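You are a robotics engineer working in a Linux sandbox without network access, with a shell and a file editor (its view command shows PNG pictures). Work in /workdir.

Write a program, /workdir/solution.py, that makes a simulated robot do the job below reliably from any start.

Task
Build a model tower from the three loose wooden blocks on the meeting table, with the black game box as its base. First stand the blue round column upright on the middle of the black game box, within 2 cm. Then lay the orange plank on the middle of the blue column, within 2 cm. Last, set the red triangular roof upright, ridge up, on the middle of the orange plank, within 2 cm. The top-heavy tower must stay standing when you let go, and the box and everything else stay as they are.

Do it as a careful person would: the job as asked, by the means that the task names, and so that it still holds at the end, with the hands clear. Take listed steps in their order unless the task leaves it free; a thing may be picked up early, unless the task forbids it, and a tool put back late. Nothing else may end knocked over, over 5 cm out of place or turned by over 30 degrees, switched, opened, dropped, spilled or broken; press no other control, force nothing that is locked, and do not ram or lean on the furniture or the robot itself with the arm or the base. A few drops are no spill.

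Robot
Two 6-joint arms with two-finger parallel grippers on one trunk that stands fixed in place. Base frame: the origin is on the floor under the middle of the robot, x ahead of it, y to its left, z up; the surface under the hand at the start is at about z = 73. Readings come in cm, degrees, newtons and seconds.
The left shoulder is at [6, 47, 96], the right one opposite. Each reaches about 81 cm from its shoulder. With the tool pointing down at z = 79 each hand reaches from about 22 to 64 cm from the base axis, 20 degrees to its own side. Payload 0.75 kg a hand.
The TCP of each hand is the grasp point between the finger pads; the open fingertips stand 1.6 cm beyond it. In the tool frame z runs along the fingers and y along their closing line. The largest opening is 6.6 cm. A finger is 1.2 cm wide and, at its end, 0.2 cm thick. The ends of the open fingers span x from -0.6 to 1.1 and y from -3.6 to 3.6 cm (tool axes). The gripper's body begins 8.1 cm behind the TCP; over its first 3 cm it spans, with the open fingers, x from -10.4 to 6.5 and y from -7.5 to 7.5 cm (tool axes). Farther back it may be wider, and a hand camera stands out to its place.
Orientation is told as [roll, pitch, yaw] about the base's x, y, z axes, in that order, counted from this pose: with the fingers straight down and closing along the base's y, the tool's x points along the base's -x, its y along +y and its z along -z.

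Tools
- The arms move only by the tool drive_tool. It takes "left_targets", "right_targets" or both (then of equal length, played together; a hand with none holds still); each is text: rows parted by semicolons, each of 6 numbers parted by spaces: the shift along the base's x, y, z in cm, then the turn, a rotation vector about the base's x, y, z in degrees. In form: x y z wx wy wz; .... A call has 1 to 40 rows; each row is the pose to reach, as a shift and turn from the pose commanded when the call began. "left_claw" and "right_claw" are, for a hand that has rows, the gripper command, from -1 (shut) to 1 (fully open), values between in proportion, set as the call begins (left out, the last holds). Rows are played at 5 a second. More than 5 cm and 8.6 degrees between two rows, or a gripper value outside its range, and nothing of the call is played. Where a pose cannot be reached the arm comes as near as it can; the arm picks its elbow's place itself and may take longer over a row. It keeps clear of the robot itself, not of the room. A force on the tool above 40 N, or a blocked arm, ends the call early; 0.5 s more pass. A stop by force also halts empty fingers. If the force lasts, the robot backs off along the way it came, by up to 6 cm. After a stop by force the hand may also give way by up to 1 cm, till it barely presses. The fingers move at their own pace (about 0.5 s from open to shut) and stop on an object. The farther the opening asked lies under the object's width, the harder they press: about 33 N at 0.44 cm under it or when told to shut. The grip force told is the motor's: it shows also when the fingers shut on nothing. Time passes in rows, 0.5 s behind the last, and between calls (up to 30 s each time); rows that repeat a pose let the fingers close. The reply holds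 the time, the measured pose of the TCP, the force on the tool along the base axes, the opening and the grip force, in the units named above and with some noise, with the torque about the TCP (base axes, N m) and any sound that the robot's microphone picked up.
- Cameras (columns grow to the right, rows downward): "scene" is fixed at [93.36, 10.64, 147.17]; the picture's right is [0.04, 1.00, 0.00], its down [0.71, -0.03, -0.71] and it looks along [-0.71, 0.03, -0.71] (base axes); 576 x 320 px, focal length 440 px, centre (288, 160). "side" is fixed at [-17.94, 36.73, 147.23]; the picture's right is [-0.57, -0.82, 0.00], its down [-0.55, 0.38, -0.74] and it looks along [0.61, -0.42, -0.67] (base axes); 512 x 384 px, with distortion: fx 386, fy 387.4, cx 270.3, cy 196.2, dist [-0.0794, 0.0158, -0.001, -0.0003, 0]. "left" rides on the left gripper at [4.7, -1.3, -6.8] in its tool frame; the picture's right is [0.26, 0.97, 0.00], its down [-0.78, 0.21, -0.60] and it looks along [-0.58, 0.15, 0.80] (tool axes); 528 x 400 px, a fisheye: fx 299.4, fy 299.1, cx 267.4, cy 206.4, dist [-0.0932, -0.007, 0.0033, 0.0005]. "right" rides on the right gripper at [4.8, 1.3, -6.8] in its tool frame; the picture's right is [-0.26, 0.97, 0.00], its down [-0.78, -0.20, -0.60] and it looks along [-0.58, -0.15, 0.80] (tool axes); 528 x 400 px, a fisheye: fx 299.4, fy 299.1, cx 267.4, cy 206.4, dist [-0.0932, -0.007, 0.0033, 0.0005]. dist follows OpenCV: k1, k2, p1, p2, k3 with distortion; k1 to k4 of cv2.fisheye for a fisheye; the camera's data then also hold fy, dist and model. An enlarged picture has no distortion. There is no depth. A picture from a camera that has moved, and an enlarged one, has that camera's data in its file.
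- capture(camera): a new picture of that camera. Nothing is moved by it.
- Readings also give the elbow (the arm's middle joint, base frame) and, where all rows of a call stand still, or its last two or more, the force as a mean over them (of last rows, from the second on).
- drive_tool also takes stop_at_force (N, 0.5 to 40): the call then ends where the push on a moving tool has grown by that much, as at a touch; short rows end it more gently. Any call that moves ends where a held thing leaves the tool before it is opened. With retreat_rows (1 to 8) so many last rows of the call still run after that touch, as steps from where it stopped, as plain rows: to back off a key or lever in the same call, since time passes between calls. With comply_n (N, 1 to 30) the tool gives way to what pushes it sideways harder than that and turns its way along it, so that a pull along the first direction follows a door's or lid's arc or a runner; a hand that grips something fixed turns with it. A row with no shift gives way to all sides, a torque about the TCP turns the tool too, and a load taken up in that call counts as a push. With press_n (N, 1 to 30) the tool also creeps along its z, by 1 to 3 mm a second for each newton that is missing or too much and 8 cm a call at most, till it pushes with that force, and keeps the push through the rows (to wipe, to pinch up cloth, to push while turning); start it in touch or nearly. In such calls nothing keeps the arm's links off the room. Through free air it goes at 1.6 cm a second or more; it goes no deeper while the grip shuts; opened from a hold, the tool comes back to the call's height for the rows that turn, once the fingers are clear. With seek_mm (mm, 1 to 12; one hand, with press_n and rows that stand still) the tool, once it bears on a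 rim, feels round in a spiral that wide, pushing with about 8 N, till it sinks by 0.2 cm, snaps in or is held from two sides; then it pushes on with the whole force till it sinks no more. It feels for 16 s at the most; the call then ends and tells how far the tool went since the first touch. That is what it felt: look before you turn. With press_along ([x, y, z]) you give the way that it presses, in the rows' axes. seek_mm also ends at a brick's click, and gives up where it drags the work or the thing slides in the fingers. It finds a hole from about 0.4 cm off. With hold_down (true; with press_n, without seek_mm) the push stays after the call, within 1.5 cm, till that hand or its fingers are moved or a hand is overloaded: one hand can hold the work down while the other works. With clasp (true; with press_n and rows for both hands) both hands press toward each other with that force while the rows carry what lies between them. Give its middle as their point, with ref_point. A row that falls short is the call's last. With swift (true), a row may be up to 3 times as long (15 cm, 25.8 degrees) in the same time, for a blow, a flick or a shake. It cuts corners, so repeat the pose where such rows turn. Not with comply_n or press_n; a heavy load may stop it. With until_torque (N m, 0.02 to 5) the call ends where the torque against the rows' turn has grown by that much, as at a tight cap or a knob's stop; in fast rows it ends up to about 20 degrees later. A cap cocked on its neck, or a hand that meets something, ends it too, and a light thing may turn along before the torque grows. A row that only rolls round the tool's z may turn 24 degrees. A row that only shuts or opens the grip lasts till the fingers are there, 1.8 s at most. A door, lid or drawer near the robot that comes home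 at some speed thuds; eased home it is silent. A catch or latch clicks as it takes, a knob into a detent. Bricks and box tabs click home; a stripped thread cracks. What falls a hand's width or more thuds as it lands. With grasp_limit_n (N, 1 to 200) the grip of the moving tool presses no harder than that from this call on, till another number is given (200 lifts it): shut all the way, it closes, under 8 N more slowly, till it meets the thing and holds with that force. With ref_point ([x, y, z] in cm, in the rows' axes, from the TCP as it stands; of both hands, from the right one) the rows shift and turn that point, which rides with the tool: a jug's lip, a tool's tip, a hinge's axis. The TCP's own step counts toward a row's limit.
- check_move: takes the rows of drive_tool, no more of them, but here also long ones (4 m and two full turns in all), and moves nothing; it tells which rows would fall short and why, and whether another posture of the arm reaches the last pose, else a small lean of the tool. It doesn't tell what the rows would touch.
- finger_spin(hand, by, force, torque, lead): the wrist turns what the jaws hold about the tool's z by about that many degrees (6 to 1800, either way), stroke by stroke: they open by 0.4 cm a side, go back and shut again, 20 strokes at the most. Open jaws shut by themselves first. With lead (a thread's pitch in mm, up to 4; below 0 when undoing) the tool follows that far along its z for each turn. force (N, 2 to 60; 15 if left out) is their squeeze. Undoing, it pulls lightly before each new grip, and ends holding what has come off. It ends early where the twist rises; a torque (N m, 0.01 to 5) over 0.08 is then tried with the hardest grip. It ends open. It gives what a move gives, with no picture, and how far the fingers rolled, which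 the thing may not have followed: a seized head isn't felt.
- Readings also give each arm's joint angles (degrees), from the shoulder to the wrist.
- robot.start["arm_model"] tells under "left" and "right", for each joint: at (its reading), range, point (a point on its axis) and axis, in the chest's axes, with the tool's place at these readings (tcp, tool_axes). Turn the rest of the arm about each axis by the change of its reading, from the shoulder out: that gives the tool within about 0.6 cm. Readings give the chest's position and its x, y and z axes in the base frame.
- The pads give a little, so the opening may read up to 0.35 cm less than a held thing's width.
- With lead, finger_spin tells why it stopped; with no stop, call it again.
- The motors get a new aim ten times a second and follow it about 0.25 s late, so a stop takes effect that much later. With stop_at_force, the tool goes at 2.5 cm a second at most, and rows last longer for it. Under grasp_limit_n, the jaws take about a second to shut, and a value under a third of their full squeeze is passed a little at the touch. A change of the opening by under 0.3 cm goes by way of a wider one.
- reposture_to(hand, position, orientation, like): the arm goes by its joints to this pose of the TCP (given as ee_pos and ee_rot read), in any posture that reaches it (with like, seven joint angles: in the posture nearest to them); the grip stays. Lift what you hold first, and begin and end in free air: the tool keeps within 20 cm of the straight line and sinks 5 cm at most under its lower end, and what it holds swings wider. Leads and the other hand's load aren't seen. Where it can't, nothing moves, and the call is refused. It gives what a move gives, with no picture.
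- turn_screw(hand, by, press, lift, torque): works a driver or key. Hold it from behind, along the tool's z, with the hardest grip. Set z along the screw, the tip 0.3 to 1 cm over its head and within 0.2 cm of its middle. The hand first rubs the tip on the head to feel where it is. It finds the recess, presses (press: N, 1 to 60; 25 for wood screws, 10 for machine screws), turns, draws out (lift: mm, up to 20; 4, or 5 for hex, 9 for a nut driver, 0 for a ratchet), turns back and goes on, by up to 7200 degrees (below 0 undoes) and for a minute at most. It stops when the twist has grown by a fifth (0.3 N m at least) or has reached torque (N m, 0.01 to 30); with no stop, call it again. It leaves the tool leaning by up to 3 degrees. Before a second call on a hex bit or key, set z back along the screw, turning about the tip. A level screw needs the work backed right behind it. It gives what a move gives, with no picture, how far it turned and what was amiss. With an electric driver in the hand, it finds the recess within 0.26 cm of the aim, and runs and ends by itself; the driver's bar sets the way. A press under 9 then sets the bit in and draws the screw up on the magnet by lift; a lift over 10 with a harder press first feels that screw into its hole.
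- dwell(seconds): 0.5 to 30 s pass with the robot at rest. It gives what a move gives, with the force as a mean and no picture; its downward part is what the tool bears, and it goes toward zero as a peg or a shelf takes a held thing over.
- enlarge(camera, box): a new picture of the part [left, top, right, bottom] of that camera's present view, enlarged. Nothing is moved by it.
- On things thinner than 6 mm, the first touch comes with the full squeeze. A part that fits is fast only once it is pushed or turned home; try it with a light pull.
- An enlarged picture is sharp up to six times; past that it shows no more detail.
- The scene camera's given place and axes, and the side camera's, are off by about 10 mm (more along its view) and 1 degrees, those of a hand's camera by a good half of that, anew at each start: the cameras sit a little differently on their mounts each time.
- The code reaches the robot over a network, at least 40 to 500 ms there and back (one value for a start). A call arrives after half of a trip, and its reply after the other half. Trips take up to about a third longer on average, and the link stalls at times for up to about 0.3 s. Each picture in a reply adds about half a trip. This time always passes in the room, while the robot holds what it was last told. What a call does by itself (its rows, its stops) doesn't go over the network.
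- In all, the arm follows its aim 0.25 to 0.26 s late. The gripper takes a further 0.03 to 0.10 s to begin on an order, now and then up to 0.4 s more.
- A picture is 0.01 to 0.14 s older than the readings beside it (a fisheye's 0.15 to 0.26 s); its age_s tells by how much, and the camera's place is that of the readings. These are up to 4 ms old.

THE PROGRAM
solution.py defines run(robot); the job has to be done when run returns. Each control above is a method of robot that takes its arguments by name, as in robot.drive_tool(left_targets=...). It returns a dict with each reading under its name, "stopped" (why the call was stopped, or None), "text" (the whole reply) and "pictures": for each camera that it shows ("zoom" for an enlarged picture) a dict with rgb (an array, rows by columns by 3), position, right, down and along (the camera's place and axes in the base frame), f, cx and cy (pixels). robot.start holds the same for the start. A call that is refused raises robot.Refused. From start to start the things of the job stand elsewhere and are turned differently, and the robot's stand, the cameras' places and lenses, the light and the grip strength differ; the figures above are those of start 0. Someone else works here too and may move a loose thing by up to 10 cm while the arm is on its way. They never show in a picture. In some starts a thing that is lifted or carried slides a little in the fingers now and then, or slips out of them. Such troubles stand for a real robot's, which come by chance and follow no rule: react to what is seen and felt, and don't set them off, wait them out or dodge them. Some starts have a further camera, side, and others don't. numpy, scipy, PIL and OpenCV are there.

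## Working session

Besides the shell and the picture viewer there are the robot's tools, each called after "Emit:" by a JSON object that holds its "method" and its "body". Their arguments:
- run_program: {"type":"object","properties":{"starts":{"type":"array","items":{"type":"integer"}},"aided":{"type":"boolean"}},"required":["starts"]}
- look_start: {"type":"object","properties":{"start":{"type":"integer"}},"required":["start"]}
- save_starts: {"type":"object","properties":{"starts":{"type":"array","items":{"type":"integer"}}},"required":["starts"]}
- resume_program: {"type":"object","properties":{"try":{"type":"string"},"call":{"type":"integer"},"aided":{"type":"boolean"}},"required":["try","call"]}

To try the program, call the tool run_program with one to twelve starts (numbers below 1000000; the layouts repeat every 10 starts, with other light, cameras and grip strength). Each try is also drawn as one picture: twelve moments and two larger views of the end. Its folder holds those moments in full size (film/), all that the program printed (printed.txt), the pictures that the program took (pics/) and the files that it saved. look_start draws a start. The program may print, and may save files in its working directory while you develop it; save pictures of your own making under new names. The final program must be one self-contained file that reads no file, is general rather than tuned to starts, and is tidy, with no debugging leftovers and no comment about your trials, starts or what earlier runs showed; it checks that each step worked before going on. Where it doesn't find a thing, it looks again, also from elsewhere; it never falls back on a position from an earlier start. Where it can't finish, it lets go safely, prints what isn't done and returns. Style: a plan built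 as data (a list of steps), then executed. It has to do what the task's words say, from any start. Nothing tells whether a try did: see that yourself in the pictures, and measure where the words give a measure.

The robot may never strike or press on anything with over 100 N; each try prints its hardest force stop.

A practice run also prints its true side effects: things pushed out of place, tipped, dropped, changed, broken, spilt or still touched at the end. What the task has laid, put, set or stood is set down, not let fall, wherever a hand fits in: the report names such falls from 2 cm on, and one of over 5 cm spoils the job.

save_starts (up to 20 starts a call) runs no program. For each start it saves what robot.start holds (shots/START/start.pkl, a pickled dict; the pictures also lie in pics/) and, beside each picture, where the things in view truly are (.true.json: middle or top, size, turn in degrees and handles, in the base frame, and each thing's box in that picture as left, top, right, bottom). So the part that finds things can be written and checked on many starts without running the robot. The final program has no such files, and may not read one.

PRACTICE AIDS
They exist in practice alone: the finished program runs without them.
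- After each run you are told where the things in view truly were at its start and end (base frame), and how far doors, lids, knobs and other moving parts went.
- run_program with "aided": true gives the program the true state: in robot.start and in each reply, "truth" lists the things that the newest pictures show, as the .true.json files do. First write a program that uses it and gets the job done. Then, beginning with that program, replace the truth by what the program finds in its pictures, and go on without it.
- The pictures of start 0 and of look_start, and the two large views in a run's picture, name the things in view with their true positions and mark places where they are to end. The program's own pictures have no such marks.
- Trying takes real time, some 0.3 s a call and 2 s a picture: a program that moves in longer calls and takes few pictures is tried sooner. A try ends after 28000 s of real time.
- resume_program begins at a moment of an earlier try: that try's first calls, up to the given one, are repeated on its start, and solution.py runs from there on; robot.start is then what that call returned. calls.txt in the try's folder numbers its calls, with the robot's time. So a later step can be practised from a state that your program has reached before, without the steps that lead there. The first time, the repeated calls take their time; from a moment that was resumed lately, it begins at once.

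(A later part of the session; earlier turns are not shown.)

```bash
cd /workdir && cat src/p7_plan.py
```

```text
# ---------------------------------------------------------------- choosing grips and paths

UNFIT = 100.0                           # the cost of anything that can't be done
RELAY_COST = 4.0                        # of putting a block down on the way and gripping it anew
AWKWARD = 16.0                          # the cost beyond which a block is rather swung round first
HOVER = 4.0                             # how high over its place a block is first held
# how open fingers may stand round a block with flat sides: askew, or shifted toward one side
STANCES = [(skew, 0) for skew in (0, -12, 12, -22, 22, -32, 32)] + [(0, -0.7), (0, 0.7)]
# in the plank's frame: where a finger pushes on its end, and the point about which it then turns
SWING = np.array([[-4.6, -0.8, 1.35], [3.1, 10.2, 0.0]])


def excess(value, fine, limit, weight):
    """A cost that grows from nothing at `fine` to `weight` at `limit`, past which it is unfit."""
    share = np.maximum((value - fine) / (limit - fine), 0)
    return weight * share ** 2 + UNFIT * (share > 1)


@dataclass
class Leg:
    """One stage of a block's way to the tower."""
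    deed: str                   # to "carry" it, to "swing" it or to "tip over" it
    hand: Hand
    block: Block
    grip: np.ndarray            # the tool in the block's frame as the deed begins
    spot: np.ndarray            # a pose on the table to bring it into, if any
    cost: float
    stroke: np.ndarray = None   # the shifts through which a finger pushes it


class Planner:
    """Weighs poses of a hand by the arm's reach and by their distance from things."""

    def __init__(self, hands, poses, room):
        self.hands, self.poses, self.room = hands, poses, room
        self.unrest = 0.0               # chance in the costs, so that what has failed is tried otherwise
        self.dice = np.random.default_rng(0)
        self.shunned = []               # poses in which a hand was stopped, or could not make a block out

    def cost(self, hand, tools, aside=None, most_danger=np.inf):
        """The cost of each pose of the tool. `aside` is a block that the fingers are meant to reach."""
        stretch, (roll, pitch, twist, lift), forearm = posture(hand.shoulder, tools)
        cost = (excess(stretch, 53.5, MOST_STRETCH, 4.3) + excess(stretch, 58.3, MOST_STRETCH, 6)
                + excess(stretch, 32, 26, 2) + excess(lift, 15, 9.2, 5) + excess(abs(roll), 45, 100, 2)
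                + excess(pitch, 30, 14, 2) + excess(pitch, 105, 120, 2) + excess(abs(twist), 40, 168, 0.8))
        chosen = cost < UNFIT
        tools = tools[chosen]
        fingers, body = apply(tools, OPEN_FINGERS), apply(tools, HAND_BODY)
        room, gap = self.gap(body, aside), self.gap(fingers, aside)
        extra = excess(room, 3.5, 0.8, 2) + excess(gap, 1.3, 0.1, 4) + excess(gap, 0.6, 0.1, 17)
        for tool in self.shunned:
            extra += excess(norm(body - apply(tool, HAND_BODY)).max(-1), 9, -1, 10)
        danger = self.room.danger_at(np.concatenate([fingers[..., ::5, :], body], -2)).max(-1)
        extra += 12 * danger ** 1.5 + UNFIT * (danger > most_danger)
        extra += 3 * self.room.danger_at(forearm[chosen]).max(-1) ** 1.5
        cost[chosen] += extra
        return cost

    def gap(self, points, aside=None):
        """How near a set of points comes to the table or to any known thing but `aside`."""
        gap = points[..., 2].min(-1) - TABLE_Z + 0.5        # the fingertips may just reach the table
        for block, frame in self.poses.items():
            if block is not aside:
                gap = np.minimum(gap, block.gap(frame, points).min(-1))
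        return gap

    def approach_cost(self, hand, tools, block, putting):
        """The cost of taking a block at each pose of the tool, or of putting it down there."""
        cost = np.full(tools.shape[:-2], 3 * UNFIT)
        lean = tilt_of(-tools[..., :3, 2])
        possible = (lean < 56) & (abs(tools[..., 2, 1]) < 0.2)
        tools = tools[possible]
        stages = [tools, tools @ STAND_OFF] + [moved(tools, HOVER * UP)] * putting
        costs = np.array([self.cost(hand, stage, block, 0.85) for stage in stages])
        cost[possible] = 0.6 * costs[0] + 0.4 * costs.max(0) + 0.6 * (lean[possible] / 45) ** 4
        return cost

    def places(self, block, base):
        """The poses of a block on the middle of its base, and the cost of each."""
        middle = apply(self.poses[base], [0, 0, base.height])
        yaws = np.arange(0, 360, 10.0)
        frames = pose(middle, rot(np.outer(yaws + bearing(self.poses[base][:3, 0]), UP)))
        cost = 1.0 * np.sin(np.radians(yaws)) ** 2 * (base is PLANK)
        return (frames @ block.flips[:, None]).reshape(-1, 4, 4), np.tile(cost, len(block.flips))

    @staticmethod
    def grips(block):
        """Grips across the block's width at every lean, and their costs; square and central is best."""
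        stances, leans = STANCES[:1] if block.round else STANCES, np.arange(-180, 180, 7.5)
        grips, costs = [], []
        for (along, height), (skew, shift), lean in product(block.pinches, stances, leans):
            if skew == shift == 0 or abs(lean) < 56:
                slant = np.sin(np.radians(2 * lean))        # leaning fingers need more room
                pinch = [along, shift + 0.6 * slant * np.sin(np.radians(skew)), height + 0.2 * abs(slant)]
                grips.append(hand_pose(pinch, skew, lean))
                off_centre = 0.8 * along + 2.5 * abs(shift) + 1.5 * max(0, height - block.height / 2)
                costs.append(off_centre + 0.4 * (skew != 0) + abs(skew) / 9)
        return np.array(grips), np.array(costs)

    def next_leg(self, block, base):
        """The best next thing to do with a block to get it onto its base; with no base, out of the way."""
        legs = self._nudges(block) if block.on_side(self.poses[block]) else self._carries(block, base)
        if block is PLANK and all(leg.cost > AWKWARD for leg in legs):
            legs += self._swings(block)
        if not any(leg.cost < UNFIT for leg in legs):
            raise Trouble(f"neither hand can get at the {block.name} and take it to its place")
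        return min(legs, key=lambda leg: leg.cost)

    def holds_good(self, leg, planned):
        """Whether a leg still suits its block, which it was planned for in that pose."""
        frames = np.array([planned, self.poses[leg.block]])
        change = step_between(*frames)
        before, now = self.gap(apply(frames @ leg.grip, OPEN_FINGERS), leg.block)
        return norm(change[:3]) < 2.5 and norm(change[3:]) < 15 and now > min(0.35, before - 0.15)

    def _carries(self, block, base):
        """The carry to the tower; and those to spots of the table, if that may make the rest much easier."""
        grips, grip_cost = self.grips(block)
        takes = self._takes(block, self.poses[block], grips) + grip_cost
        legs, puts = [], np.zeros((len(self.hands), len(grips)))
        if base:
            frames, frame_cost = self.places(block, base)
            puts = np.array([self.approach_cost(hand, frames[:, None] @ grips, block, True)
                             for hand in self.hands])
            puts = (puts + frame_cost[:, None]).min(1) + 1.5 * abs(apply(grips, PINCH)[:, 0])
            legs.append(self._leg("carry", block, grips, takes + puts[:, None]))
        if takes.min() < UNFIT and all(leg.cost > RELAY_COST + 1 for leg in legs):
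            for spot, tilts in self._table_poses(block):
                level = self._costs(block, spot, grips, True).min(1)
                onward = (level + grip_cost + puts).min() + RELAY_COST
                legs.append(self._leg("carry", block, grips, takes + level[:, None] + onward, spot))
                for tilt in tilts:
                    tilted = block.tilted(spot, tilt)
                    there = self._costs(block, tilted, grips, True).min(1) + abs(tilt) / 10
                    legs.append(self._leg("carry", block, grips, takes + there[:, None] + onward, tilted))
                    puts = np.minimum(puts, there + onward)
        return legs

    def _swings(self, block):
        """The ways to turn a flat block so that it can be gripped: an open finger pushes one end round."""
        frame, (grips, grip_cost) = self.poses[block], self.grips(block)
        stances = list(product((25, 35, 50), (1, -1), (0, 15, 30, 38, 45, 52)))
        legs = []
        for end, sense, angle in product((0, 180), (-1, 1), (24, 32, 40)) if frame[2, 2] > 0.9 else ():
            finger, pivot = SWING * [1, sense, 1] @ rot(end * UP).T
            turns = pose(pivot, rot(np.outer(range(-4, angle + 1, 4), sense * UP))) @ pose(-pivot)
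            way, points = frame @ turns[1:], apply(turns, finger)
            gap = min(other.gap(there, apply(way, block.cores)).min()
                      for other, there in self.poses.items() if other is not block)
            if gap > 0 and self.room.on_table(apply(way[-1], block.corners)).all():
                stroke = (points - points[0]) @ frame[:3, :3].T
                touches = np.array([pose(points[0], rot((end - sense * slant) * UP))
                                    @ hand_pose([FULLY_OPEN / 2, 0, 0], 90 * sense * flip, lean * flip)
                                    for slant, flip, lean in stances])
                tools = np.array([moved(frame @ touches, shift) for shift in stroke[::2]])
                costs = np.array([self.approach_cost(hand, tools, block, False) for hand in self.hands])
                costs = costs.max(1) + [slant < 30 for slant, *_ in stances] + excess(gap, 3, 0, 2)
                costs += (self._takes(block, way[-1], grips) + grip_cost).min() + RELAY_COST
                leg = self._leg("swing", block, touches, costs[:, None], way[-1])
                legs.append(replace(leg, stroke=stroke))
        return legs

    def _nudges(self, block):
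        """Where an open finger stands ready to push a block that lies on its side over onto its foot."""
        beside = pose([0, 1.2, block.height + 0.8 - FULLY_OPEN / 2], rot([-90, 0, 0]))
        grips = beside @ [hand_pose(np.zeros(3), *turn) for turn in product((0, 180), range(-45, 46, 15))]
        return [self._leg("tip over", block, grips, self._costs(block, self.poses[block], grips, False))]

    def _costs(self, block, frame, grips, putting):
        """The costs by hand, by pose that looks like this one, and by grip."""
        tools = block.alike(frame)[:, None] @ grips
        return np.array([self.approach_cost(hand, tools, block, putting) for hand in self.hands])

    def _takes(self, block, frame, grips):
        """The same for taking a block, which also needs room to turn as the fingers square it."""
        pivots, skews = apply(grips, PINCH) * [1, 0, 0], bearing(grips[:, :3, 1]) - 90
        squared = block.alike(frame)[:, None] @ pose(pivots, rot(np.outer(skews, UP))) @ pose(-pivots)
        gap = self.gap(apply(squared, block.corners), block)
        return self._costs(block, frame, grips, False) + excess(gap, 0, -3, 40)

    def _leg(self, deed, block, grips, costs, spot=None):
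        costs = self._stirred(costs)
        side, source, choice = np.unravel_index(np.argmin(costs), costs.shape)
        grip = block.alike(np.eye(4))[source] @ grips[choice]
        return Leg(deed, self.hands[side], block, grip, spot, costs.min())

    def _table_poses(self, block):
        """Poses to put a block down in on the way, each with the tilts from which it may settle into it.

        A tumbled block may have to be turned farther than a wrist allows in one go.
        """
        frame = self.poses[block]
        spots = self.room.spots({other: there for other, there in self.poses.items() if other is not block})
        reach = np.max([norm(spots - hand.shoulder) for hand in self.hands], 0)
        spots = spots[np.argsort(reach + 0.3 * norm(spots - frame[:3, 3]))[:60]]
        yaws = [0] if block.round else range(0, 180, 30)
        if abs(frame[2, 2]) > 0.9:
            return [(block.resting(0, spot, yaw), []) for spot in spots[::2] for yaw in yaws]
        tilts = [] if block.round else [-60, -40, 40, 60]
        return [(block.resting(rest, spot, yaw), [] if rest else tilts)
                for rest in (0, 1) for spot in spots[::6] for yaw in (range(0, 360, 45) if rest else yaws)]

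    def aside(self, block, near):
        """Steady poses for a block that is only to be put down on the table, and the cost of each."""
        choices = product(range(len(block.rests)), self.room.spots(self.poses)[::3], range(0, 360, 30))
        frames = np.array([block.resting(*choice) for choice in choices]).reshape(-1, 4, 4)
        frames = frames[apply(frames, block.middle)[:, 2] < TABLE_Z + 3]
        cost = 0.05 * norm(frames[:, :2, 3] - near[:2]) + 5.0 * (frames[:, 2, 2] < 0.9)
        return (frames @ block.flips[:, None]).reshape(-1, 4, 4), np.tile(cost, len(block.flips))

    def best_place(self, hand, frames, frame_cost=0.0):
        """Of the poses for the block in the hand, the handiest; None if none can be reached."""
        tools = frames @ inverse(hand.hold)
        yaw = wrap(bearing(tools[:, :3, 1]) - bearing(hand.pose[:3, 1]))
        cost = self.approach_cost(hand, tools, hand.load, True) + frame_cost + 0.3 * abs(yaw) / 180
        return frames[np.argmin(self._stirred(cost))] if np.any(cost < UNFIT) else None

    def vantage(self, hand, base, tool):
        """A pose beside this one from which the hand's camera sees a base past the held block."""
        side = unit(tool[:3, 1] * [1, 1, 0])
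        stands = np.array([moved(tool, across * side + ahead * np.cross(side, UP))
                           for across in (-9, -6, 6, 9) for ahead in (-3, 0, 3, 6)])
        view, shown = copy(hand.last_view), []
        for view.carrier in stands:
            shown.append(base.looks(view, self.poses[base])[0])
        way = norm(stands[:, :3, 3] - hand.pose[:3, 3])
        return stands[np.argmin(self._stirred(self.cost(hand, stands) - 4 * np.array(shown) + 0.03 * way))]

    def _stirred(self, cost):
        return cost + self.unrest * self.dice.random(cost.shape)

    def route(self, hand, goal):
        """The best path to a pose: up or back, across at some height, straight or in a bow, and down."""
        start, shares = hand.pose, np.linspace(0, 1, 25)
        side = np.cross(UP, unit(goal[:3, 3] - start[:3, 3]))
        heights = np.arange(min(apply(start, PINCH)[2], apply(goal, PINCH)[2]), 104, 2.5)
        paths = []
        for back, spin, anchor in product((0, 6), (0, 360, -360), (PINCH, WRIST)):
            direct = blend(start @ pose(-back * UP), goal, shares, anchor, spin)
            if abs(np.diff(posture(hand.shoulder, direct)[1][2])).max() > 180:
                continue
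            for bow, height in product((0, -7, 7, -14, 14), heights if len(heights) else [0]):
                across = direct.copy()
                across[:, :3, 3] += bow * np.outer(np.sin(np.pi * shares), side)
                across[:, 2, 3] += np.maximum(0, height - apply(across, PINCH)[:, 2])
                across = within_reach(hand.shoulder, across, MOST_STRETCH - 1.5)
                paths.append(np.concatenate([blend(start, direct[0], [0, 0.5]),
                                             blend(direct[0], across[0], [0, 0.33, 0.67]),
                                             across, blend(across[-1], goal, [0.33, 0.67, 1])]))
        if not paths:
            raise Trouble(f"the {hand.side} wrist can't turn that far")
        paths = np.array(paths)
        cost = self.cost(hand, paths)
        front = apply(paths, [PINCH + [0, 3.5, 0.5], PINCH + [0, -3.5, 0.5]])
        if hand.load:
            front = apply(paths @ hand.hold, hand.load.cores[::len(hand.load.cores) // 30])
            cost += 12 * self.room.danger_at(front).max(-1) ** 1.5
        cost += excess(self.gap(front), 3.5, -0.5, 8)
        travelled = np.cumsum(norm(np.diff(apply(paths, [PINCH, WRIST]), axis=1)).mean(-1), -1)
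        steps = np.diff(travelled, prepend=0)
        set_out = np.logical_or.accumulate(cost[:, 1:] < UNFIT, -1) & (travelled > 3) | (travelled > 10)
        amid = set_out & (travelled < travelled[:, -1:] - 3)
        total = 0.04 * np.sum((cost[:, 1:] + 0.6) * steps, -1) + 0.3 * np.max(cost[:, 1:] * amid, -1)
        best = np.argmin(total)
        if np.max(cost[best, 1:] * amid[best]) >= UNFIT:
            raise Trouble(f"there is no free path for the {hand.side} hand")
        return paths[best]
```

```bash
cd /workdir && cat src/p8_job.py
```

```text
# ---------------------------------------------------------------- looking

CAMERA_SLACK = (0.7, 0.7, 0.7, 0.6, 0.6, 0.6)       # of a fixed camera's told place
FIT_SLACK = (0.15, 0.15, 0.15, 0.5, 0.5, 0.5)       # between fits of different things in one picture
HOLD_SLACK = np.array([0.8, 0.3, 0.8, 4.0, 15.0, 10.0])
# how a held block may have slid ahead and down, and swung between the fingers; the plainest first
SLIPS = sorted(product((0, -0.9, 0.9), (0, 0.9, 1.8, 2.7, -0.9), (0, -20, 20, -40, 40)), key=np.count_nonzero)


class Scene:
    """What is known of the things on the table, and the ways to look at them."""

    def __init__(self, robot, hands):
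        self.robot, self.hands = robot, hands
        self.poses = {PLATE: np.eye(4)}     # of all that is known and in no hand
        self.room = Room()
        self.cameras = {name: (told_pose(picture), doubt_of(CAMERA_SLACK))
                        for name, picture in robot.start["pictures"].items() if name not in ("left", "right")}
        self.clues = {block: Clues() for block in LOOSE}

    def survey(self, pictures=None):
        """Looks for the box and the blocks with all cameras."""
        views = self._fixed_views(pictures)
        for hand in self.hands:
            picture = pictures[hand.side] if pictures else hand.capture()
            if len(hand.mounts) < 3 and hand.opening > FULLY_OPEN - 0.2:
                hand.calibrate(picture)
            views[hand.side] = hand.view(picture, self.poses)
        self._locate_box(views)
        if BOX not in self.poses:
            return
        for hand in self.hands:
            hand.learn(views[hand.side])
        steady = [copy(view) for view in views.values()]
        for view in steady:
            view.doubt = doubt_of(FIRM)
        for block in reversed(LOOSE):
            if not any(hand.load is block for hand in self.hands) and not self.bears_load(block):
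                believed = self.poses.pop(block, None)
                tops = [self.top_of(base) for base in (COLUMN, PLANK) if base in self.poses]
                frame = find_block(steady, block, self.poses[BOX], tops, believed, self.clues[block])
                if frame is not None:
                    self.poses[block] = frame
        for view in views.values():
            self.room.add(view)

    def look(self, hand):
        """A view of a hand's camera, which also tells how the hand lies and how it holds its load."""
        picture = hand.capture()
        if hand.load:
            self._find_load(hand, picture)
        view = hand.view(picture, self.poses)
        in_view = len(LID.edges(view, self.poses[BOX], 3).points)
        aligned = align(view, self.poses[BOX]) if in_view >= 30 else None
        if aligned is None and in_view >= 80:
            aligned = self._locate_box({**self._fixed_views(), hand.side: view})[hand.side]
        hand.learn(aligned or view)
        return aligned or view

    def inspect(self, hand, block):
        """Takes a close look at a block, and says whether it lies about where it was believed to."""
        view = self.look(hand)
        view.doubt = view.doubt + doubt_of(FIT_SLACK)
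        believed = self.poses[block]
        sighting = sight(view, block, [believed], 0.7)
        if sighting.credit < 0.7:
            turns = [0] if block.stands_round(believed) else [0, -12, 12, -24, 24]
            wider = sight(view, block, [moved(believed, [0, 0, 0, 0, 0, turn]) for turn in turns], 2.8)
            sighting = max(sighting, wider, key=lambda each: each.credit)
        if sighting.credit < 0.45:
            return False
        self.poses[block], self.clues[block].last_place = sighting.pose, sighting.pose[:3, 3]
        hand.learn(sighting.view)
        return True

    def top_of(self, block):
        """The middle of a block's top."""
        frame = self.poses[block]
        return np.r_[apply(frame, block.middle)[:2], apply(frame, block.corners)[:, 2].max()]

    def offset(self, block, base):
        """How far a block stands from the middle of a base; infinite unless it is upright on it."""
        if block not in self.poses or base not in self.poses:
            return np.inf
        miss = self.poses[block][:3, 3] - self.top_of(base)
        upright = tilt_of(self.poses[block][:3, 2]) < 10 and abs(miss[2]) < 0.5
        return norm(miss[:2]) if upright else np.inf

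    def bears_load(self, block):
        return any(self.offset(other, block) < 3 for other in LOOSE)

    def _fixed_views(self, pictures=None):
        views = {name: View((pictures or self.robot.capture(camera=name)["pictures"])[name], *camera)
                 for name, camera in self.cameras.items()}
        for view in views.values():
            view.screens = self.poses
        return views

    def _locate_box(self, views):
        """Takes the box to be where the surest views show it, and corrects the views' places by it."""
        believed = self.poses.get(BOX)
        lids = {name: lid for name, view in views.items() if (lid := find_lid(view, believed))}
        if lids:
            first = next(iter(lids.values())).pose
            weights = [1 / np.trace(lid.doubt[:2, :2]) for lid in lids.values()]
            steps = [step_between(first, lid.pose) for lid in lids.values()]
            seen, margin = moved(first, np.average(steps, 0, weights)), 0.7 + 4 / np.sqrt(sum(weights))
            if believed is None:
                self.poses[BOX] = seen
            elif norm(apply(seen, BOX.corners) - apply(believed, BOX.corners)).max() > margin:
                print("The box has been moved.")
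                for block, frame in self.poses.items():
                    if block is not PLATE and frame[2, 3] > LID_Z - 0.5:
                        self.poses[block] = seen @ inverse(believed) @ frame
        for name, view in views.items() if BOX in self.poses else ():
            lid = lids.get(name)
            start = self.poses[BOX] @ inverse(lid.pose) @ lid.view.carrier if lid else None
            views[name] = align(view, self.poses[BOX], start) or view
        self.cameras = {name: (views[name].carrier, views[name].doubt) for name in self.cameras}
        return views

    def _find_load(self, hand, picture):
        """Fits the held block, which may have slid or swung between the fingers."""
        block, view = hand.load, View(picture, np.eye(4), mount=hand.mount)
        Fingers(hand.opening).cover(view)
        view.screens = {BOX: inverse(hand.pose) @ self.poses[BOX]}
        believed = hand.hold @ pose(block.middle)

        def merit(result):
            change = step_between(believed, result.pose)
            surprise = min(12, 8 * norm(change[:3]) + 0.5 * norm(change[3:]))
            return 100 * result.found / (result.sought + 20) - surprise

        best = fit(view, Centred(block), believed, HOLD_SLACK / 8, narrowing(8))
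        down = -hand.pose[2, :3] * [1, 0, 1]
        for ahead, drop, swing in SLIPS:
            slide = ahead * np.cross([0, 1, 0], down) + drop * down
            start = pose(PINCH + slide, rot([0, swing, 0])) @ pose(-PINCH) @ believed
            best = max(best, fit(view, Centred(block), start, HOLD_SLACK, narrowing(30, 6)), key=merit)
            if best.support > 0.85:
                break
        if best.support < 0.4:
            raise Trouble(f"the {block.name} can't be made out between the fingers")
        hand.hold = best.pose @ pose(-block.middle)


class Centred:
    """A block with its frame in its middle."""

    def __init__(self, block):
        self.block = block

    def edges(self, view, frame, reach):
        return self.block.edges(view, frame @ pose(-self.block.middle), reach)


# ---------------------------------------------------------------- the job

@dataclass(frozen=True)
class Step:
    text: str
    block: Block
    base: Block


PLAN = [Step("stand the blue column on the middle of the black game box", COLUMN, BOX),
        Step("lay the orange plank on the middle of the blue column", PLANK, COLUMN),
        Step("set the red roof, ridge up, on the middle of the orange plank", ROOF, PLANK)]
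MOST_ACTIONS = 100
# where a hand looks from when a thing isn't found: fingertips, facing and lean, as for the left hand
LOOKOUTS = [((33, 20, 99), -25, 0), ((33, 14, 97), -70, -25),
            ((36, 26, 99), 15, -15), ((42, 14, 97), -20, 20)]


class Builder:
    """Carries out the steps of a plan."""

    def __init__(self, robot, plan):
        self.plan = plan
        self.hands = [Hand(robot, "left"), Hand(robot, "right")]
        self.scene = Scene(robot, self.hands)
        self.poses = self.scene.poses
        self.planner = Planner(self.hands, self.poses, self.scene.room)
        self.setbacks = 0                   # troubles since the last grip
        self.look_due = False               # whether all has to be looked over before the next grip
        self.scene.survey(robot.start["pictures"])

    def work(self):
        """Acts till all steps are seen to be done, or till it is of no more use."""
        troubles = Counter()
        for _ in range(MOST_ACTIONS):
            steps = self.open_steps()
            if not steps and not self.look_due:
                return
            try:
                self.act(steps[0] if steps else None)
            except Trouble as trouble:
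                print(f"Trouble: {trouble}.")
                kind = str(trouble).split(":")[0]
                troubles[kind] += 1
                if isinstance(trouble, Dropped):
                    self.scene.clues[trouble.block].last_place = trouble.place
                if isinstance(trouble, Blocked):
                    self.planner.shunned.append(trouble.tool)
                if troubles[kind] == trouble.most_repeats:
                    return
                self.setbacks, self.look_due = self.setbacks + 1, True
                self.planner.unrest = 3.0 * (troubles[kind] - 1) / trouble.most_repeats

    def finish(self):
        """Lets go safely of whatever is still held, and takes the hands away."""
        for hand in self.hands:
            with suppress(Trouble):
                self.let_go(hand)
        with suppress(Trouble):
            self.withdraw()

    def open_steps(self):
        """The steps from the first on whose block does not stand well on its base."""
        for index, step in enumerate(self.plan):
            if self.scene.offset(step.block, step.base) > (1.6 if self.scene.bears_load(step.block) else 1.0):
                return self.plan[index:]
        return []

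    def act(self, step):
        """Does the next thing toward a step: it sets a block down, looks round, or fetches a block."""
        hand = next((hand for hand in self.hands if hand.load), None)
        if hand:
            if hand.load is not step.block or self.setbacks >= 3 or not self.stack(hand, step.base):
                self.let_go(hand)
        elif self.look_due:
            self.look_round()
        elif BOX not in self.poses or step.block not in self.poses:
            self.seek(step.block if BOX in self.poses else BOX)
        elif stray := self._stray(step):
            self.fetch(stray, None)
        else:
            self.fetch(step.block, step.base)

    def look_round(self):
        self.withdraw()
        self.scene.survey()
        self.look_due = False

    def seek(self, thing):
        """Looks for a thing from ever more places."""
        for ((x, y, z), yaw, lean), hand in product(LOOKOUTS, self.hands):
            goal = hand_pose([x, y * hand.sign, z], yaw * hand.sign, lean)
            if BOX not in self.poses or self.planner.cost(hand, goal[None])[0] < 2:
                self.travel(hand, goal)
                self.scene.survey()
            if thing in self.poses:
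                return
        raise Hopeless(f"the {thing.name} is nowhere to be seen")

    def fetch(self, block, base):
        """Takes a block up for its base, or brings it into a pose from which that can be done."""
        leg = self.planner.next_leg(block, base)
        if self.reach(leg):
            {"carry": self.carry, "swing": self.swing, "tip over": self.tip_over}[leg.deed](leg)

    def reach(self, leg):
        """Brings the open fingers round a block; False if it lies so that a new plan is needed."""
        hand, block = leg.hand, leg.block
        planned, clues = self.poses[block], self.scene.clues[block]
        self.travel(hand, planned @ leg.grip @ STAND_OFF)
        for turn, height in enumerate((3.0, 0.0, 0.0, 0.0)):
            found = self.scene.inspect(hand, block)
            if not found or not self.planner.holds_good(leg, planned):
                if turn:
                    hand.back_off()
                if found:
                    return False
                if clues.trust(planned) < 1:
                    self.planner.shunned.append(planned @ leg.grip)
                clues.decoys.append(self.poses[block][:3, 3])
                raise Trouble(f"the {block.name} is not where it was seen")
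            goal = moved(self.poses[block] @ leg.grip, height * UP)
            if not height and norm(apply(goal, PINCH) - apply(hand.pose, PINCH)) < 0.35:
                break
            hand.ease(goal)
        return True

    def carry(self, leg):
        """Grips a block, checks by the opening and by a look that it is held, and takes it to its spot."""
        hand, block = leg.hand, leg.block
        hand.shut()
        if not block.width - 0.7 < hand.opening < 6.2:
            hand.release()
            hand.back_off()
            raise Trouble(f"the fingers did not close on the {block.name}")
        hand.take_up(block, self.poses.pop(block))
        self.setbacks = 0
        self.scene.look(hand)
        if leg.spot is not None:
            self.put_on_table(hand, block.alike(leg.spot))

    def swing(self, leg):
        """Pushes one end of a block round with the finger that is next to it, and checks that it turned."""
        hand, block = leg.hand, leg.block
        frame, self.poses[block] = self.poses[block], leg.spot
        for shift in leg.stroke[1:]:
            hand.ease(moved(frame @ leg.grip, shift), tries=0)
        hand.back_off()
        self.look_round()
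        if block in self.poses and abs(self.poses[block][:3, 0] @ frame[:3, 1]) < 0.2:
            raise Trouble(f"the {block.name} did not swing round")

    def tip_over(self, leg):
        """Pushes the top of a block with the finger that is next to it, till it settles on its foot."""
        hand, block = leg.hand, leg.block
        frame = self.poses.pop(block)
        beyond = apply(inverse(frame) @ hand.pose, PINCH)[2] - block.height / 2
        hand.follow(np.array([hand.pose, moved(hand.pose, 4.0 * np.sign(beyond) * frame[:3, 2] + 1.5 * UP)]))
        hand.back_off()
        self.look_round()
        if block in self.poses and block.on_side(self.poses[block]):
            raise Trouble(f"the {block.name} did not tip over")

    def stack(self, hand, base):
        """Sets the held block on the middle of a base; False if the hand can't get there."""
        frame = self.planner.best_place(hand, *self.planner.places(hand.load, base))
        if frame is None:
            return False
        stood = self.poses[base]
        if base is not BOX:
            self.travel(hand, self.planner.vantage(hand, base, moved(frame @ inverse(hand.hold), HOVER * UP)))
            if not self.scene.inspect(hand, base):
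                self.scene.survey()
            if base not in self.poses or norm((self.poses[base] - stood)[:3, 3]) > 0.5 + hand.play:
                raise Trouble(f"the {base.name} is no longer where it was put")
            self.poses[base] = stood
        self.put(hand, base, inverse(stood) @ frame)
        self.planner.unrest = 0.0
        self.look_due |= not self.open_steps()
        return True

    def put_on_table(self, hand, frames, frame_cost=0.0):
        frame = self.planner.best_place(hand, frames, frame_cost)
        if frame is None:
            raise Trouble(f"there is no place to put the {hand.load.name} down")
        self.put(hand, PLATE, frame)

    def let_go(self, hand):
        """Puts a hand's load on a free spot of the table; failing that, on whatever is under it."""
        if hand.load:
            with suppress(Trouble):
                self.put_on_table(hand, *self.planner.aside(hand.load, hand.pose[:3, 3]))
        if hand.load:
            self.look_due = True
            gap = apply(hand.pose @ hand.hold, hand.load.corners)[:, 2].min() - TABLE_Z
            if not hand.touch_down(gap, 3.2):
                hand.follow(np.array([hand.pose, moved(hand.pose, 2 * HOVER * UP)]))
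                raise Trouble(f"there is nothing under the {hand.load.name}")
            hand.release()
            hand.back_off()

    def put(self, hand, base, place):
        """Sets the held block down in a pose that is given in the frame of a base, and checks on it."""
        block = hand.load
        self.travel(hand, moved(self.poses[base] @ place @ inverse(hand.hold), HOVER * UP))
        gap = self._steer(hand, base, place)
        if gap is None or not hand.touch_down(gap):
            hand.follow(np.array([hand.pose, moved(hand.pose, HOVER * UP)]))
            raise Trouble(f"the {block.name} could not be brought onto its place")
        landed, level = hand.pose @ hand.hold, apply(self.poses[base] @ place, block.corners)[:, 2].min()
        self.poses[block] = block.settled(landed, level)
        hand.release()
        hand.back_off()
        self.look_due |= not self.scene.inspect(hand, block)

    def _steer(self, hand, base, place):
        """Brings the held block close over its place, and tells the gap left; None if that fails."""
        block = hand.load
        for turn in range(7):
            self.scene.look(hand)
            frame, now = self.poses[base] @ place, hand.pose @ hand.hold
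            miss = norm((apply(frame, block.middle) - apply(now, block.middle))[:2])
            gap = apply(now, block.corners)[:, 2].min() - apply(frame, block.corners)[:, 2].min()
            tilt = tilt_of(now[:3, :3] @ frame[2, :3])
            unsure = turn == 0 and base is not PLATE and hand.play > 0.55 + 0.1 * self.setbacks
            if unsure or miss > 3 or tilt > 15 or (gap < 0.2 and miss > 0.6):
                return None
            if gap < 0.9 and (gap < 0.2 or miss < 0.25 + 0.05 * turn and tilt < 2 + 0.5 * turn):
                return gap
            height = 1.5 if gap > 2.2 or miss > 1 or tilt > 6 else min(gap, 0.6)
            hand.ease(moved(frame @ inverse(hand.hold), height * UP))
        return None

    def _stray(self, step):
        """The topmost of the blocks of later steps that lie in the way of the tower."""
        later = [each.block for each in self.plan[self.plan.index(step) + 1:] if each.block in self.poses]
        strays = [block for block in later if norm(self.poses[block][:2, 3] - self.poses[BOX][:2, 3]) < 8
                  or self.scene.offset(block, step.block) < 3]
        return max(strays, key=lambda block: self.scene.top_of(block)[2], default=None)

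    def travel(self, hand, goal):
        for other in self.hands:
            if other is not hand:
                self.park(other)
        hand.follow(self.planner.route(hand, goal))

    def park(self, hand):
        if not hand.parked and not hand.load:
            if hand.opening < FULLY_OPEN - 0.3:
                hand.release()
            stands = np.array([hand_pose([25, y * hand.sign, 101], -55 * hand.sign, 0) for y in (38, 34, 30)])
            stand = stands[np.argmin(self.planner.cost(hand, stands) + [0, 0.5, 1])]
            hand.follow(self.planner.route(hand, stand))
            hand.parked = True

    def withdraw(self):
        for hand in self.hands:
            self.park(hand)


def run(robot):
    builder = Builder(robot, PLAN)
    try:
        builder.work()
    except (ArithmeticError, LookupError, ValueError) as error:
        print(f"Trouble: {error!r}.")
    builder.finish()
    for step in builder.open_steps():
        print(f"Not done: {step.text}.")
```

```bash
cd /workdir && cat src/p5_room.py src/p6_arm.py src/p3_fingers.py
```

```text
# ---------------------------------------------------------------- free space

class Room:
    """Where a hand may be. Space is free from where a camera saw table or floor through it, upward."""

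    CELL = 1.5
    LOW, HIGH = np.array([9.0, -63.0, TABLE_Z]), np.array([90.0, 63.0, 116.0])

    def __init__(self):
        marks = [np.arange(low, high, self.CELL) for low, high in zip(self.LOW, self.HIGH)]
        self.cells = np.stack(np.meshgrid(*marks, indexing="ij"), -1)
        self.ground = self.cells[:, :, 0]
        rise = np.maximum(0, self.cells[..., 2] - PLATE.high[2])
        self.free = self.cells[..., 0] < PLATE.high[0] + 5 + 0.7 * rise     # the arms' own room
        self.taken = np.zeros(self.ground.shape[:2], bool)      # some other thing was seen there
        self.wood = np.zeros_like(self.taken)                   # the table's top was seen there
        self.danger = np.zeros(self.free.shape)

    def add(self, view):
        """Takes in a view; the known things that screen it count as free, as they are avoided anyway."""
        wood, bare, coloured = self._classify(view)
        bare = distance_transform_edt(bare) > max(0, 3 * view.play(np.r_[WORK_MIDDLE, TABLE_Z]) - 30)
        pixels = view.pixels(self.cells)
        shown = view.shows(pixels)
        column, row = np.moveaxis(np.clip(pixels + 0.5, 0, view.size - 1).astype(int), -1, 0)
        self.free |= shown & bare[row, column] & (self.cells[..., 2] < view.camera[2, 3] - 3)
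        on_ground = shown[..., 0] & view.sees(self.ground)
        self.wood |= on_ground & (wood & bare)[row, column][..., 0]
        self.taken |= on_ground & coloured[row, column][..., 0]
        for block, frame in view.screens.items():
            self.free[..., 0] |= block.gap(frame, self.ground) < 1.5
        filled = ~np.logical_or.accumulate(self.free, axis=2)
        self.danger = gaussian_filter(filled * np.where(self.taken, 1.0, 0.3)[..., None], 1.0)

    def danger_at(self, points):
        index = np.moveaxis((points - self.LOW) / self.CELL, -1, 0)
        return map_coordinates(self.danger, index, order=1, mode="nearest")

    def on_table(self, points):
        index = ((points - self.LOW) / self.CELL)[:, :2].T
        return map_coordinates(binary_fill_holes(self.wood), index, order=0)

    def spots(self, poses):
        """Places on the table with room for a block and a hand."""
        inland = distance_transform_edt(np.pad(self.wood, 1))[1:-1, 1:-1] * self.CELL
        spots = self.ground[::2, ::2][inland[::2, ::2] > 5.5]
        for block, frame in poses.items():
            spots = spots[block.gap(frame, spots) > 6.0]
        return spots

    @staticmethod
    def _classify(view):
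        """The pixels in the colour of the table's wood, those that show table or floor, and all but greys."""
        red, green, blue = np.moveaxis(cv2.GaussianBlur(view.rgb, (0, 0), 1.5), -1, 0)
        redness = (red - green) / (red + 20)
        wood = (redness > 0.27) & (redness < 0.47) & (green > blue)
        level = np.percentile(red[wood], 60) if wood.any() else 255
        bare = (redness / 0.37 + 0.8 * blue / level > 1.05) & (redness < 0.47) & ~view.fingers
        bare = cv2.morphologyEx(np.uint8(bare), cv2.MORPH_CLOSE, np.ones((3, 3)))
        count, parts = cv2.connectedComponents(cv2.morphologyEx(bare, cv2.MORPH_OPEN, np.ones((5, 5))))
        on_table = np.bincount(parts[wood], minlength=count) > 0.015 * wood.size
        return wood, on_table[parts] & (parts > 0), abs(red - blue) > 0.2 * (red + 20)


# ---------------------------------------------------------------- the arms

PINCH = np.array([0.35, 0.0, 1.1])      # where the fingertips grip, in the tool frame
WRIST = np.array([0.0, 0.0, -20.0])
ARM_LENGTH = 60.6                       # from the shoulder to the wrist
MOST_STRETCH = 59.5                     # how much of that length is used
FULLY_OPEN = 6.6
SAG = 2.0                               # how far the tool trails below its command when it rises
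STAND_OFF = pose([1.5, 0, -8.0])        # from a grip to where the hand looks at it, in the tool frame
HAND_BODY = np.vstack([cuboid((-3.5, 0, 3.5), np.linspace(-7.5, 7.5, 6), (-12, -8.1)),
                       cuboid((-10.4, -7), (-3, 0, 3), (-14, -11, -8.1)),
                       cuboid((3.5, 6.2), (-3, 0, 3), (-10, -6.7)),
                       cuboid((-3.5, 3.5), (-3.5, 0, 3.5), (-23, -19, -15.5))])
OPEN_FINGERS = np.linspace(cuboid((-0.14, 0.36, 0.87), (-3.6, -3.3, 3.3, 3.6), (1.63,)),
                           cuboid((-2.8, 0, 2.6), (-6.5, -4.1, 4.1, 6.5), (-5.5,)), 9).reshape(-1, 3)


def posture(shoulder, poses):
    """For poses of a tool: the arm's stretch, its angles and points of the forearm.

    The angles are the wrist's three, and the upper arm's over the level.
    """
    wrist, fingers = apply(poses, WRIST), poses[..., :3, 2]
    line, stretch = unit(wrist - shoulder), norm(wrist - shoulder)
    level = unit(np.cross(UP, line))
    bend = np.arccos(np.minimum(stretch / ARM_LENGTH, 1))[..., None]
    forearm = line * np.cos(bend) + np.cross(level, line) * np.sin(bend)
    hinge = unit(np.cross(forearm, fingers))
    angles = (angle_about(forearm, level, hinge), angle_about(hinge, forearm, fingers),
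              angle_about(fingers, hinge, poses[..., :3, 1]), 90 - tilt_of(line) + np.degrees(bend[..., 0]))
    points = [wrist - back * forearm + 3 * (side * level - UP) for back in (5, 10, 15) for side in (-1, 1)]
    return stretch, angles, np.stack(points, -2)


def within_reach(shoulder, tools, stretch):
    """The poses, drawn toward the shoulder where they would stretch the arm farther than this."""
    line = apply(tools, WRIST) - shoulder
    pulled = tools.copy()
    pulled[:, :2, 3] -= np.maximum(0, norm(line) - stretch)[:, None] * unit(line[:, :2])
    return pulled


def hand_pose(pinch, yaw, lean):
    """The tool's pose with the fingertips at a point, facing `yaw` and leaning forward by `lean`."""
    return pose(pinch, rot([0, 0, yaw]) @ rot([0, -lean, 0]) @ FINGERS_DOWN) @ pose(-PINCH)


def blend(start, end, shares, anchor=PINCH, spin=0.0):
    """Poses between two poses; the anchor goes straight, and `spin` adds a full turn either way."""
    yaw = wrap(bearing(end[:3, 1]) - bearing(start[:3, 1])) + spin
    rest = turn_of(rot([0, 0, -yaw]) @ end[:3, :3] @ start[:3, :3].T)
    shares = np.asarray(shares, float)[:, None]
    axes = rot(shares * yaw * UP) @ rot(shares * rest) @ start[:3, :3]
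    return pose((1 - shares) * apply(start, anchor) + shares * apply(end, anchor), axes) @ pose(-anchor)


def paced(path, stride, turn):
    """The path in even steps, no longer than `stride` cm and `turn` degrees."""
    steps = np.array([step_between(*pair) for pair in zip(path, path[1:])])
    ticks = np.r_[0, np.cumsum(np.maximum(norm(steps[:, :3]) / stride, norm(steps[:, 3:]) / turn) + 1e-6)]
    count = int(np.ceil(ticks[-1]))
    places = np.interp(np.linspace(0, ticks[-1], count + 1), ticks, np.arange(len(path)))
    starts = np.minimum(places.astype(int), len(steps) - 1)
    return np.array([moved(path[start], steps[start] * share)
                     for start, share in zip(starts, places - starts)])


class Errors:
    """How a tool lies against its reading: by a lasting part, and one that changes with the posture."""

    LASTING = (0.6, 0.6, 0.3, 2.0, 2.3, 1.2, 4.0)   # a shift; turns about the arm's axes and the tool's z
    PASSING = (0.4, 0.4, 0.35, 1.1, 1.1, 1.1)
    MEMORY = 40.0                                   # the way over which the passing part is forgotten

    def __init__(self, shoulder):
        self.shoulder = shoulder
        self.unknown = doubt_of(self.LASTING + self.PASSING)
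        self.values, self.covariance = np.zeros(len(self.unknown)), self.unknown

    def step(self, tool):
        return self._effect(tool) @ self.values

    def doubt(self, tool):
        return self._effect(tool) @ self.covariance @ self._effect(tool).T

    def learn(self, tool, correction, doubt):
        """Takes in a correction of the tool's pose, and the doubt that remains after it."""
        gain = self.covariance @ self._effect(tool).T @ np.linalg.inv(self.doubt(tool))
        self.values = self.values + gain @ correction
        self.covariance = self.covariance + gain @ (doubt - self.doubt(tool)) @ gain.T

    def fade(self, step):
        """Allows for a move of the tool."""
        way = 0.5 + norm(step[:3]) + 0.3 * norm(step[3:])
        kept = np.repeat([1, np.exp(-way / self.MEMORY)], [len(self.LASTING), len(self.PASSING)])
        self.values = kept * self.values
        self.covariance = np.outer(kept, kept) * self.covariance + (1 - kept ** 2) * self.unknown

    def _effect(self, tool):
        ahead = unit((apply(tool, WRIST) - self.shoulder) * [1, 1, 0])
        axes = np.array([ahead, np.cross(UP, ahead), UP, tool[:3, 2]])
        turns = np.hstack([np.radians(np.cross(axes, 12 * tool[:3, 2])), axes])
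        return np.hstack([np.eye(6, 3), turns.T, np.eye(6)])


class Hand:
    """One arm with its gripper and camera. Its poses are true ones, as far as pictures have told."""

    def __init__(self, robot, side):
        self.robot, self.side = robot, side
        self.sign = 1 if side == "left" else -1
        self.shoulder = np.array([6.0, 47.0 * self.sign, 96.0])
        self.errors = Errors(self.shoulder)
        self.lead = np.zeros(6)         # of the command against the reading
        self.load = None                # the block that it holds
        self.hold = None                # that block's pose in the tool frame
        self.parked = False
        self.reading = np.eye(4)
        self._read(robot.start)
        self.last_view = None
        self.mount = None
        self.mounts = []                # the camera's place as judged from pictures of the open fingers

    @property
    def pose(self):
        return moved(self.reading, self.errors.step(self.reading))

    @property
    def command(self):
        return moved(self.reading, self.lead)

    @property
    def doubt(self):
        return self.errors.doubt(self.reading)

    @property
    def play(self):
        """How far the tool may lie beside where it is believed to."""
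        return np.sqrt(np.trace(self.doubt[:2, :2]))

    @property
    def strained(self):
        """Whether the lag and the force both tell that the tool has met something below or beside it."""
        below, beside = -self.lead[2], norm(self.lead[:2])
        return (below > 1.1 and self.push > 14) or beside > (1.5 if self.torque > 0.75 else 2.5)

    def learn(self, view):
        """Takes in where a view of its camera has shown the tool to be."""
        correction = step_between(self.reading, view.carrier) - self.errors.step(self.reading)
        self.errors.learn(self.reading, correction, view.doubt)

    def calibrate(self, picture):
        told = inverse(self.reading) @ told_pose(picture)
        mount, support = fit_mount(picture, told, self.opening)
        self.mounts.append((step_between(told, mount), support ** 8))
        steps, weights = zip(*self.mounts)
        self.mount = moved(told, np.average(steps, 0, np.add(weights, 1e-6)))

    def capture(self):
        self._read(self.robot.dwell(seconds=0.5))
        self._check_load()
        return self.robot.capture(camera=self.side)["pictures"][self.side]

    def view(self, picture, screens):
        view = self.last_view = View(picture, self.pose, self.doubt, self.mount)
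        view.screens, view.held = screens, (self.load, self.hold) if self.load else None
        Fingers(self.opening).cover(view)
        return view

    def follow(self, path):
        """Moves along a path through free air, and comes to rest on or a little above its end."""
        pace = (1.6, 5.0) if self.load else (2.5, 7.0)
        path = paced(path, *pace)
        leads = np.outer(np.linspace(1, 0, len(path)), self.lead * [1, 1, 0, 1, 1, 1]) + [0, 0, SAG, 0, 0, 0]
        aims = np.array([moved(self._as_read(frame), lead) for frame, lead in zip(path, leads)])
        aims = paced([self.command, *within_reach(self.shoulder, aims, MOST_STRETCH)], *pace)
        for first in range(1, len(aims), 24):
            self._drive([step_between(self.command, aim) for aim in aims[first:first + 24]])

    def ease(self, goal, stride=1.0, tolerance=0.15, tries=3):
        """Closes in on a pose in short steps, each corrected by the readings, unless it has sunk past it."""
        count = int(np.ceil(norm(apply(goal, PINCH) - apply(self.pose, PINCH)) / stride + 1e-6))
        shares = np.minimum(np.arange(count + tries) + 1, count) / count
        for index, stage in enumerate(blend(self.pose, goal, shares)):
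            miss = step_between(self.reading, self._as_read(stage))
            if index >= count and (miss[2] > 0.3 or norm(miss[:3]) < tolerance and norm(miss[3:]) < 1.2):
                break
            rows = int(max(norm(miss[:3]) / 1.0, norm(miss[3:]) / 3.0)) + 1
            self._drive([miss * (row + 1) / rows for row in range(rows)])
            if self.strained:
                self._drive(np.outer([0.5, 1], -self.lead))
                raise Blocked(self, "it is held back by more than the joints' friction explains")

    def touch_down(self, gap, patience=1.0):
        """Sinks till the held block is felt to rest, and says whether it does.

        Friction holds the arm up as well, so before the gap is closed the command has to go on
        in vain by as much as `patience`.
        """
        floor, pressed = self.reading[2, 3] - gap, 0.0
        while self.reading[2, 3] > floor - 1.4:
            height = self.reading[2, 3]
            step = np.clip(height - floor - 0.1, 0.2, 0.4)
            self._drive([np.r_[-step * UP, 0, 0, 0]])
            sunk = height - self.reading[2, 3]
            pressed = pressed + step - sunk if sunk < step / 2 else 0.0
            if pressed > (patience if self.reading[2, 3] > floor + 0.15 else 0.1):
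                if pressed > 0.45:
                    self._drive([np.r_[(pressed - 0.2) * UP, 0, 0, 0]])
                return True
        return False

    def back_off(self):
        self.follow(np.array([self.pose, self.pose @ STAND_OFF]))

    def shut(self):
        self._drive(np.zeros((5, 6)), claw=-1)

    def take_up(self, block, frame):
        """Notes that it holds a block that lay in this pose; the fingers have squared and centred it."""
        hold = inverse(self.pose) @ frame
        across = hold[:3, 1] * np.sign(hold[1, 1] or 1)
        turn = unit(np.cross(across, [0, 1, 0])) * np.degrees(np.arccos(min(across[1], 1)))
        middle = apply(hold, block.middle) * [1, 0, 1]
        self.load, self.hold = block, pose(middle, rot(turn) @ hold[:3, :3]) @ pose(-block.middle)

    def release(self):
        self.load = self.hold = None
        self._drive(np.zeros((4, 6)), claw=1)

    def _as_read(self, true_pose):
        return moved(true_pose, -self.errors.step(true_pose))

    def _drive(self, rows, claw=None):
        aim = moved(self.command, rows[-1])
        text = "; ".join(" ".join(f"{value:.3f}" for value in row) for row in rows)
        order = {f"{self.side}_targets": text}
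        if claw is not None:
            order[f"{self.side}_claw"] = claw
        self.parked = False
        try:
            reply = self.robot.drive_tool(**order)
        except self.robot.Refused as refusal:
            raise Trouble(f"a move was refused: {refusal}") from refusal
        self._read(reply)
        miss, cut_short = step_between(self.reading, aim), "out of reach" in reply["text"]
        self.lead = np.zeros(6) if reply["stopped"] or cut_short else miss
        self._check_load()
        if reply["stopped"] or norm(miss[:3]) + 0.2 * norm(miss[3:]) > (2.5 if cut_short else 6):
            raise Blocked(self, reply["stopped"] or "it fell short of its path")

    def _check_load(self):
        if self.load and self.opening < 1.5:
            lost, self.load, self.hold = self.load, None, None
            raise Dropped(lost, self.pose[:3, 3])

    def _read(self, reply):
        turn = Rotation.from_euler("xyz", reply[f"{self.side}_ee_rot"], degrees=True).as_matrix()
        before, self.reading = self.reading, pose(reply[f"{self.side}_ee_pos"], turn @ FINGERS_DOWN)
        self.errors.fade(step_between(before, self.reading))
        self.opening = float(reply[f"{self.side}_grip_width"])
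        self.push = reply[f"{self.side}_ft_force"][2]
        self.torque = norm(reply[f"{self.side}_wrist_torque"])


# ---------------------------------------------------------------- the fingers

class Fingers:
    """The outline of both fingers as the hand's camera sees it, in the tool frame."""

    # x, y beyond the pad, z: down the edge that is far from the camera, over the tip, and up again
    OUTLINE = np.array([[-1.76, 0.46, -3.0], [-0.14, 0.03, 1.63], [0.87, 0.03, 1.63], [0.87, 0.2, 1.63],
                        [1.79, 2.22, -3.0]])
    KNUCKLE = np.array([[2.9, 2.6, -4.6], [2.6, 3.0, -6.0], [-1.0, 3.0, -7.5], [-3.0, 0.8, -6.5]])

    def __init__(self, opening):
        self.opening = opening

    def _placed(self, corners, side):
        return (corners + [0, self.opening / 2, 0]) * [1, side, 1]

    def edges(self, view, frame, reach):
        lines = []
        for side in (-1, 1):
            outline = self._placed(self.OUTLINE, side)[::side]
            lines += [along_line(start, end, 0.12, trim=0.05) for start, end in zip(outline, outline[1:])]
        points, tangents = (np.vstack(part) for part in zip(*lines))
        scan = Scan(view, apply(frame, points), tangents @ frame[:3, :3].T, reach)
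        inner, outer = scan.behind(scan.colours), scan.ahead(scan.colours)
        grey = np.clip((0.3 - norm(tint(inner))) / 0.15, 0, 1) * np.clip((170 - inner.mean(-1)) / 60, 0, 1)
        unlike = np.clip(np.maximum(norm(tint(outer)) / 0.25, outer.mean(-1) / 60 - 1.5), 0.2, 1)
        return scan.best(norm(scan.slope), grey * unlike)

    def cover(self, view):
        """Marks the fingers in a view of their own hand."""
        mask = np.zeros(view.fingers.shape, np.uint8)
        for side in (-1, 1):
            corners = self._placed(np.vstack([self.OUTLINE, self.KNUCKLE]), side)
            line = np.vstack([along_line(start, end, 0.2)[0]
                              for start, end in zip(corners, np.roll(corners, -1, axis=0))])
            cv2.fillPoly(mask, [np.int32(view.pixels(apply(view.carrier, line)))], 1)
        view.fingers, view.opening = cv2.dilate(mask, np.ones((5, 5))) > 0, self.opening


def fit_mount(picture, told_mount, opening):
    """Where a hand's camera truly sits, judged by the fingers in its picture, and how sure that is."""
    view = View(picture, told_mount, doubt_of((0.6, 0.6, 0.6, 0.4, 0.4, 0.4)))
    fits = [fit(view, Fingers(opening), np.eye(4), FIRM, narrowing(30, 6), moved(told_mount, shift))
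            for shift in np.vstack([np.zeros(3), 0.45 * np.eye(3), -0.45 * np.eye(3)])]
    best = max(fits, key=lambda result: result.support)
    return best.view.carrier, best.support
```

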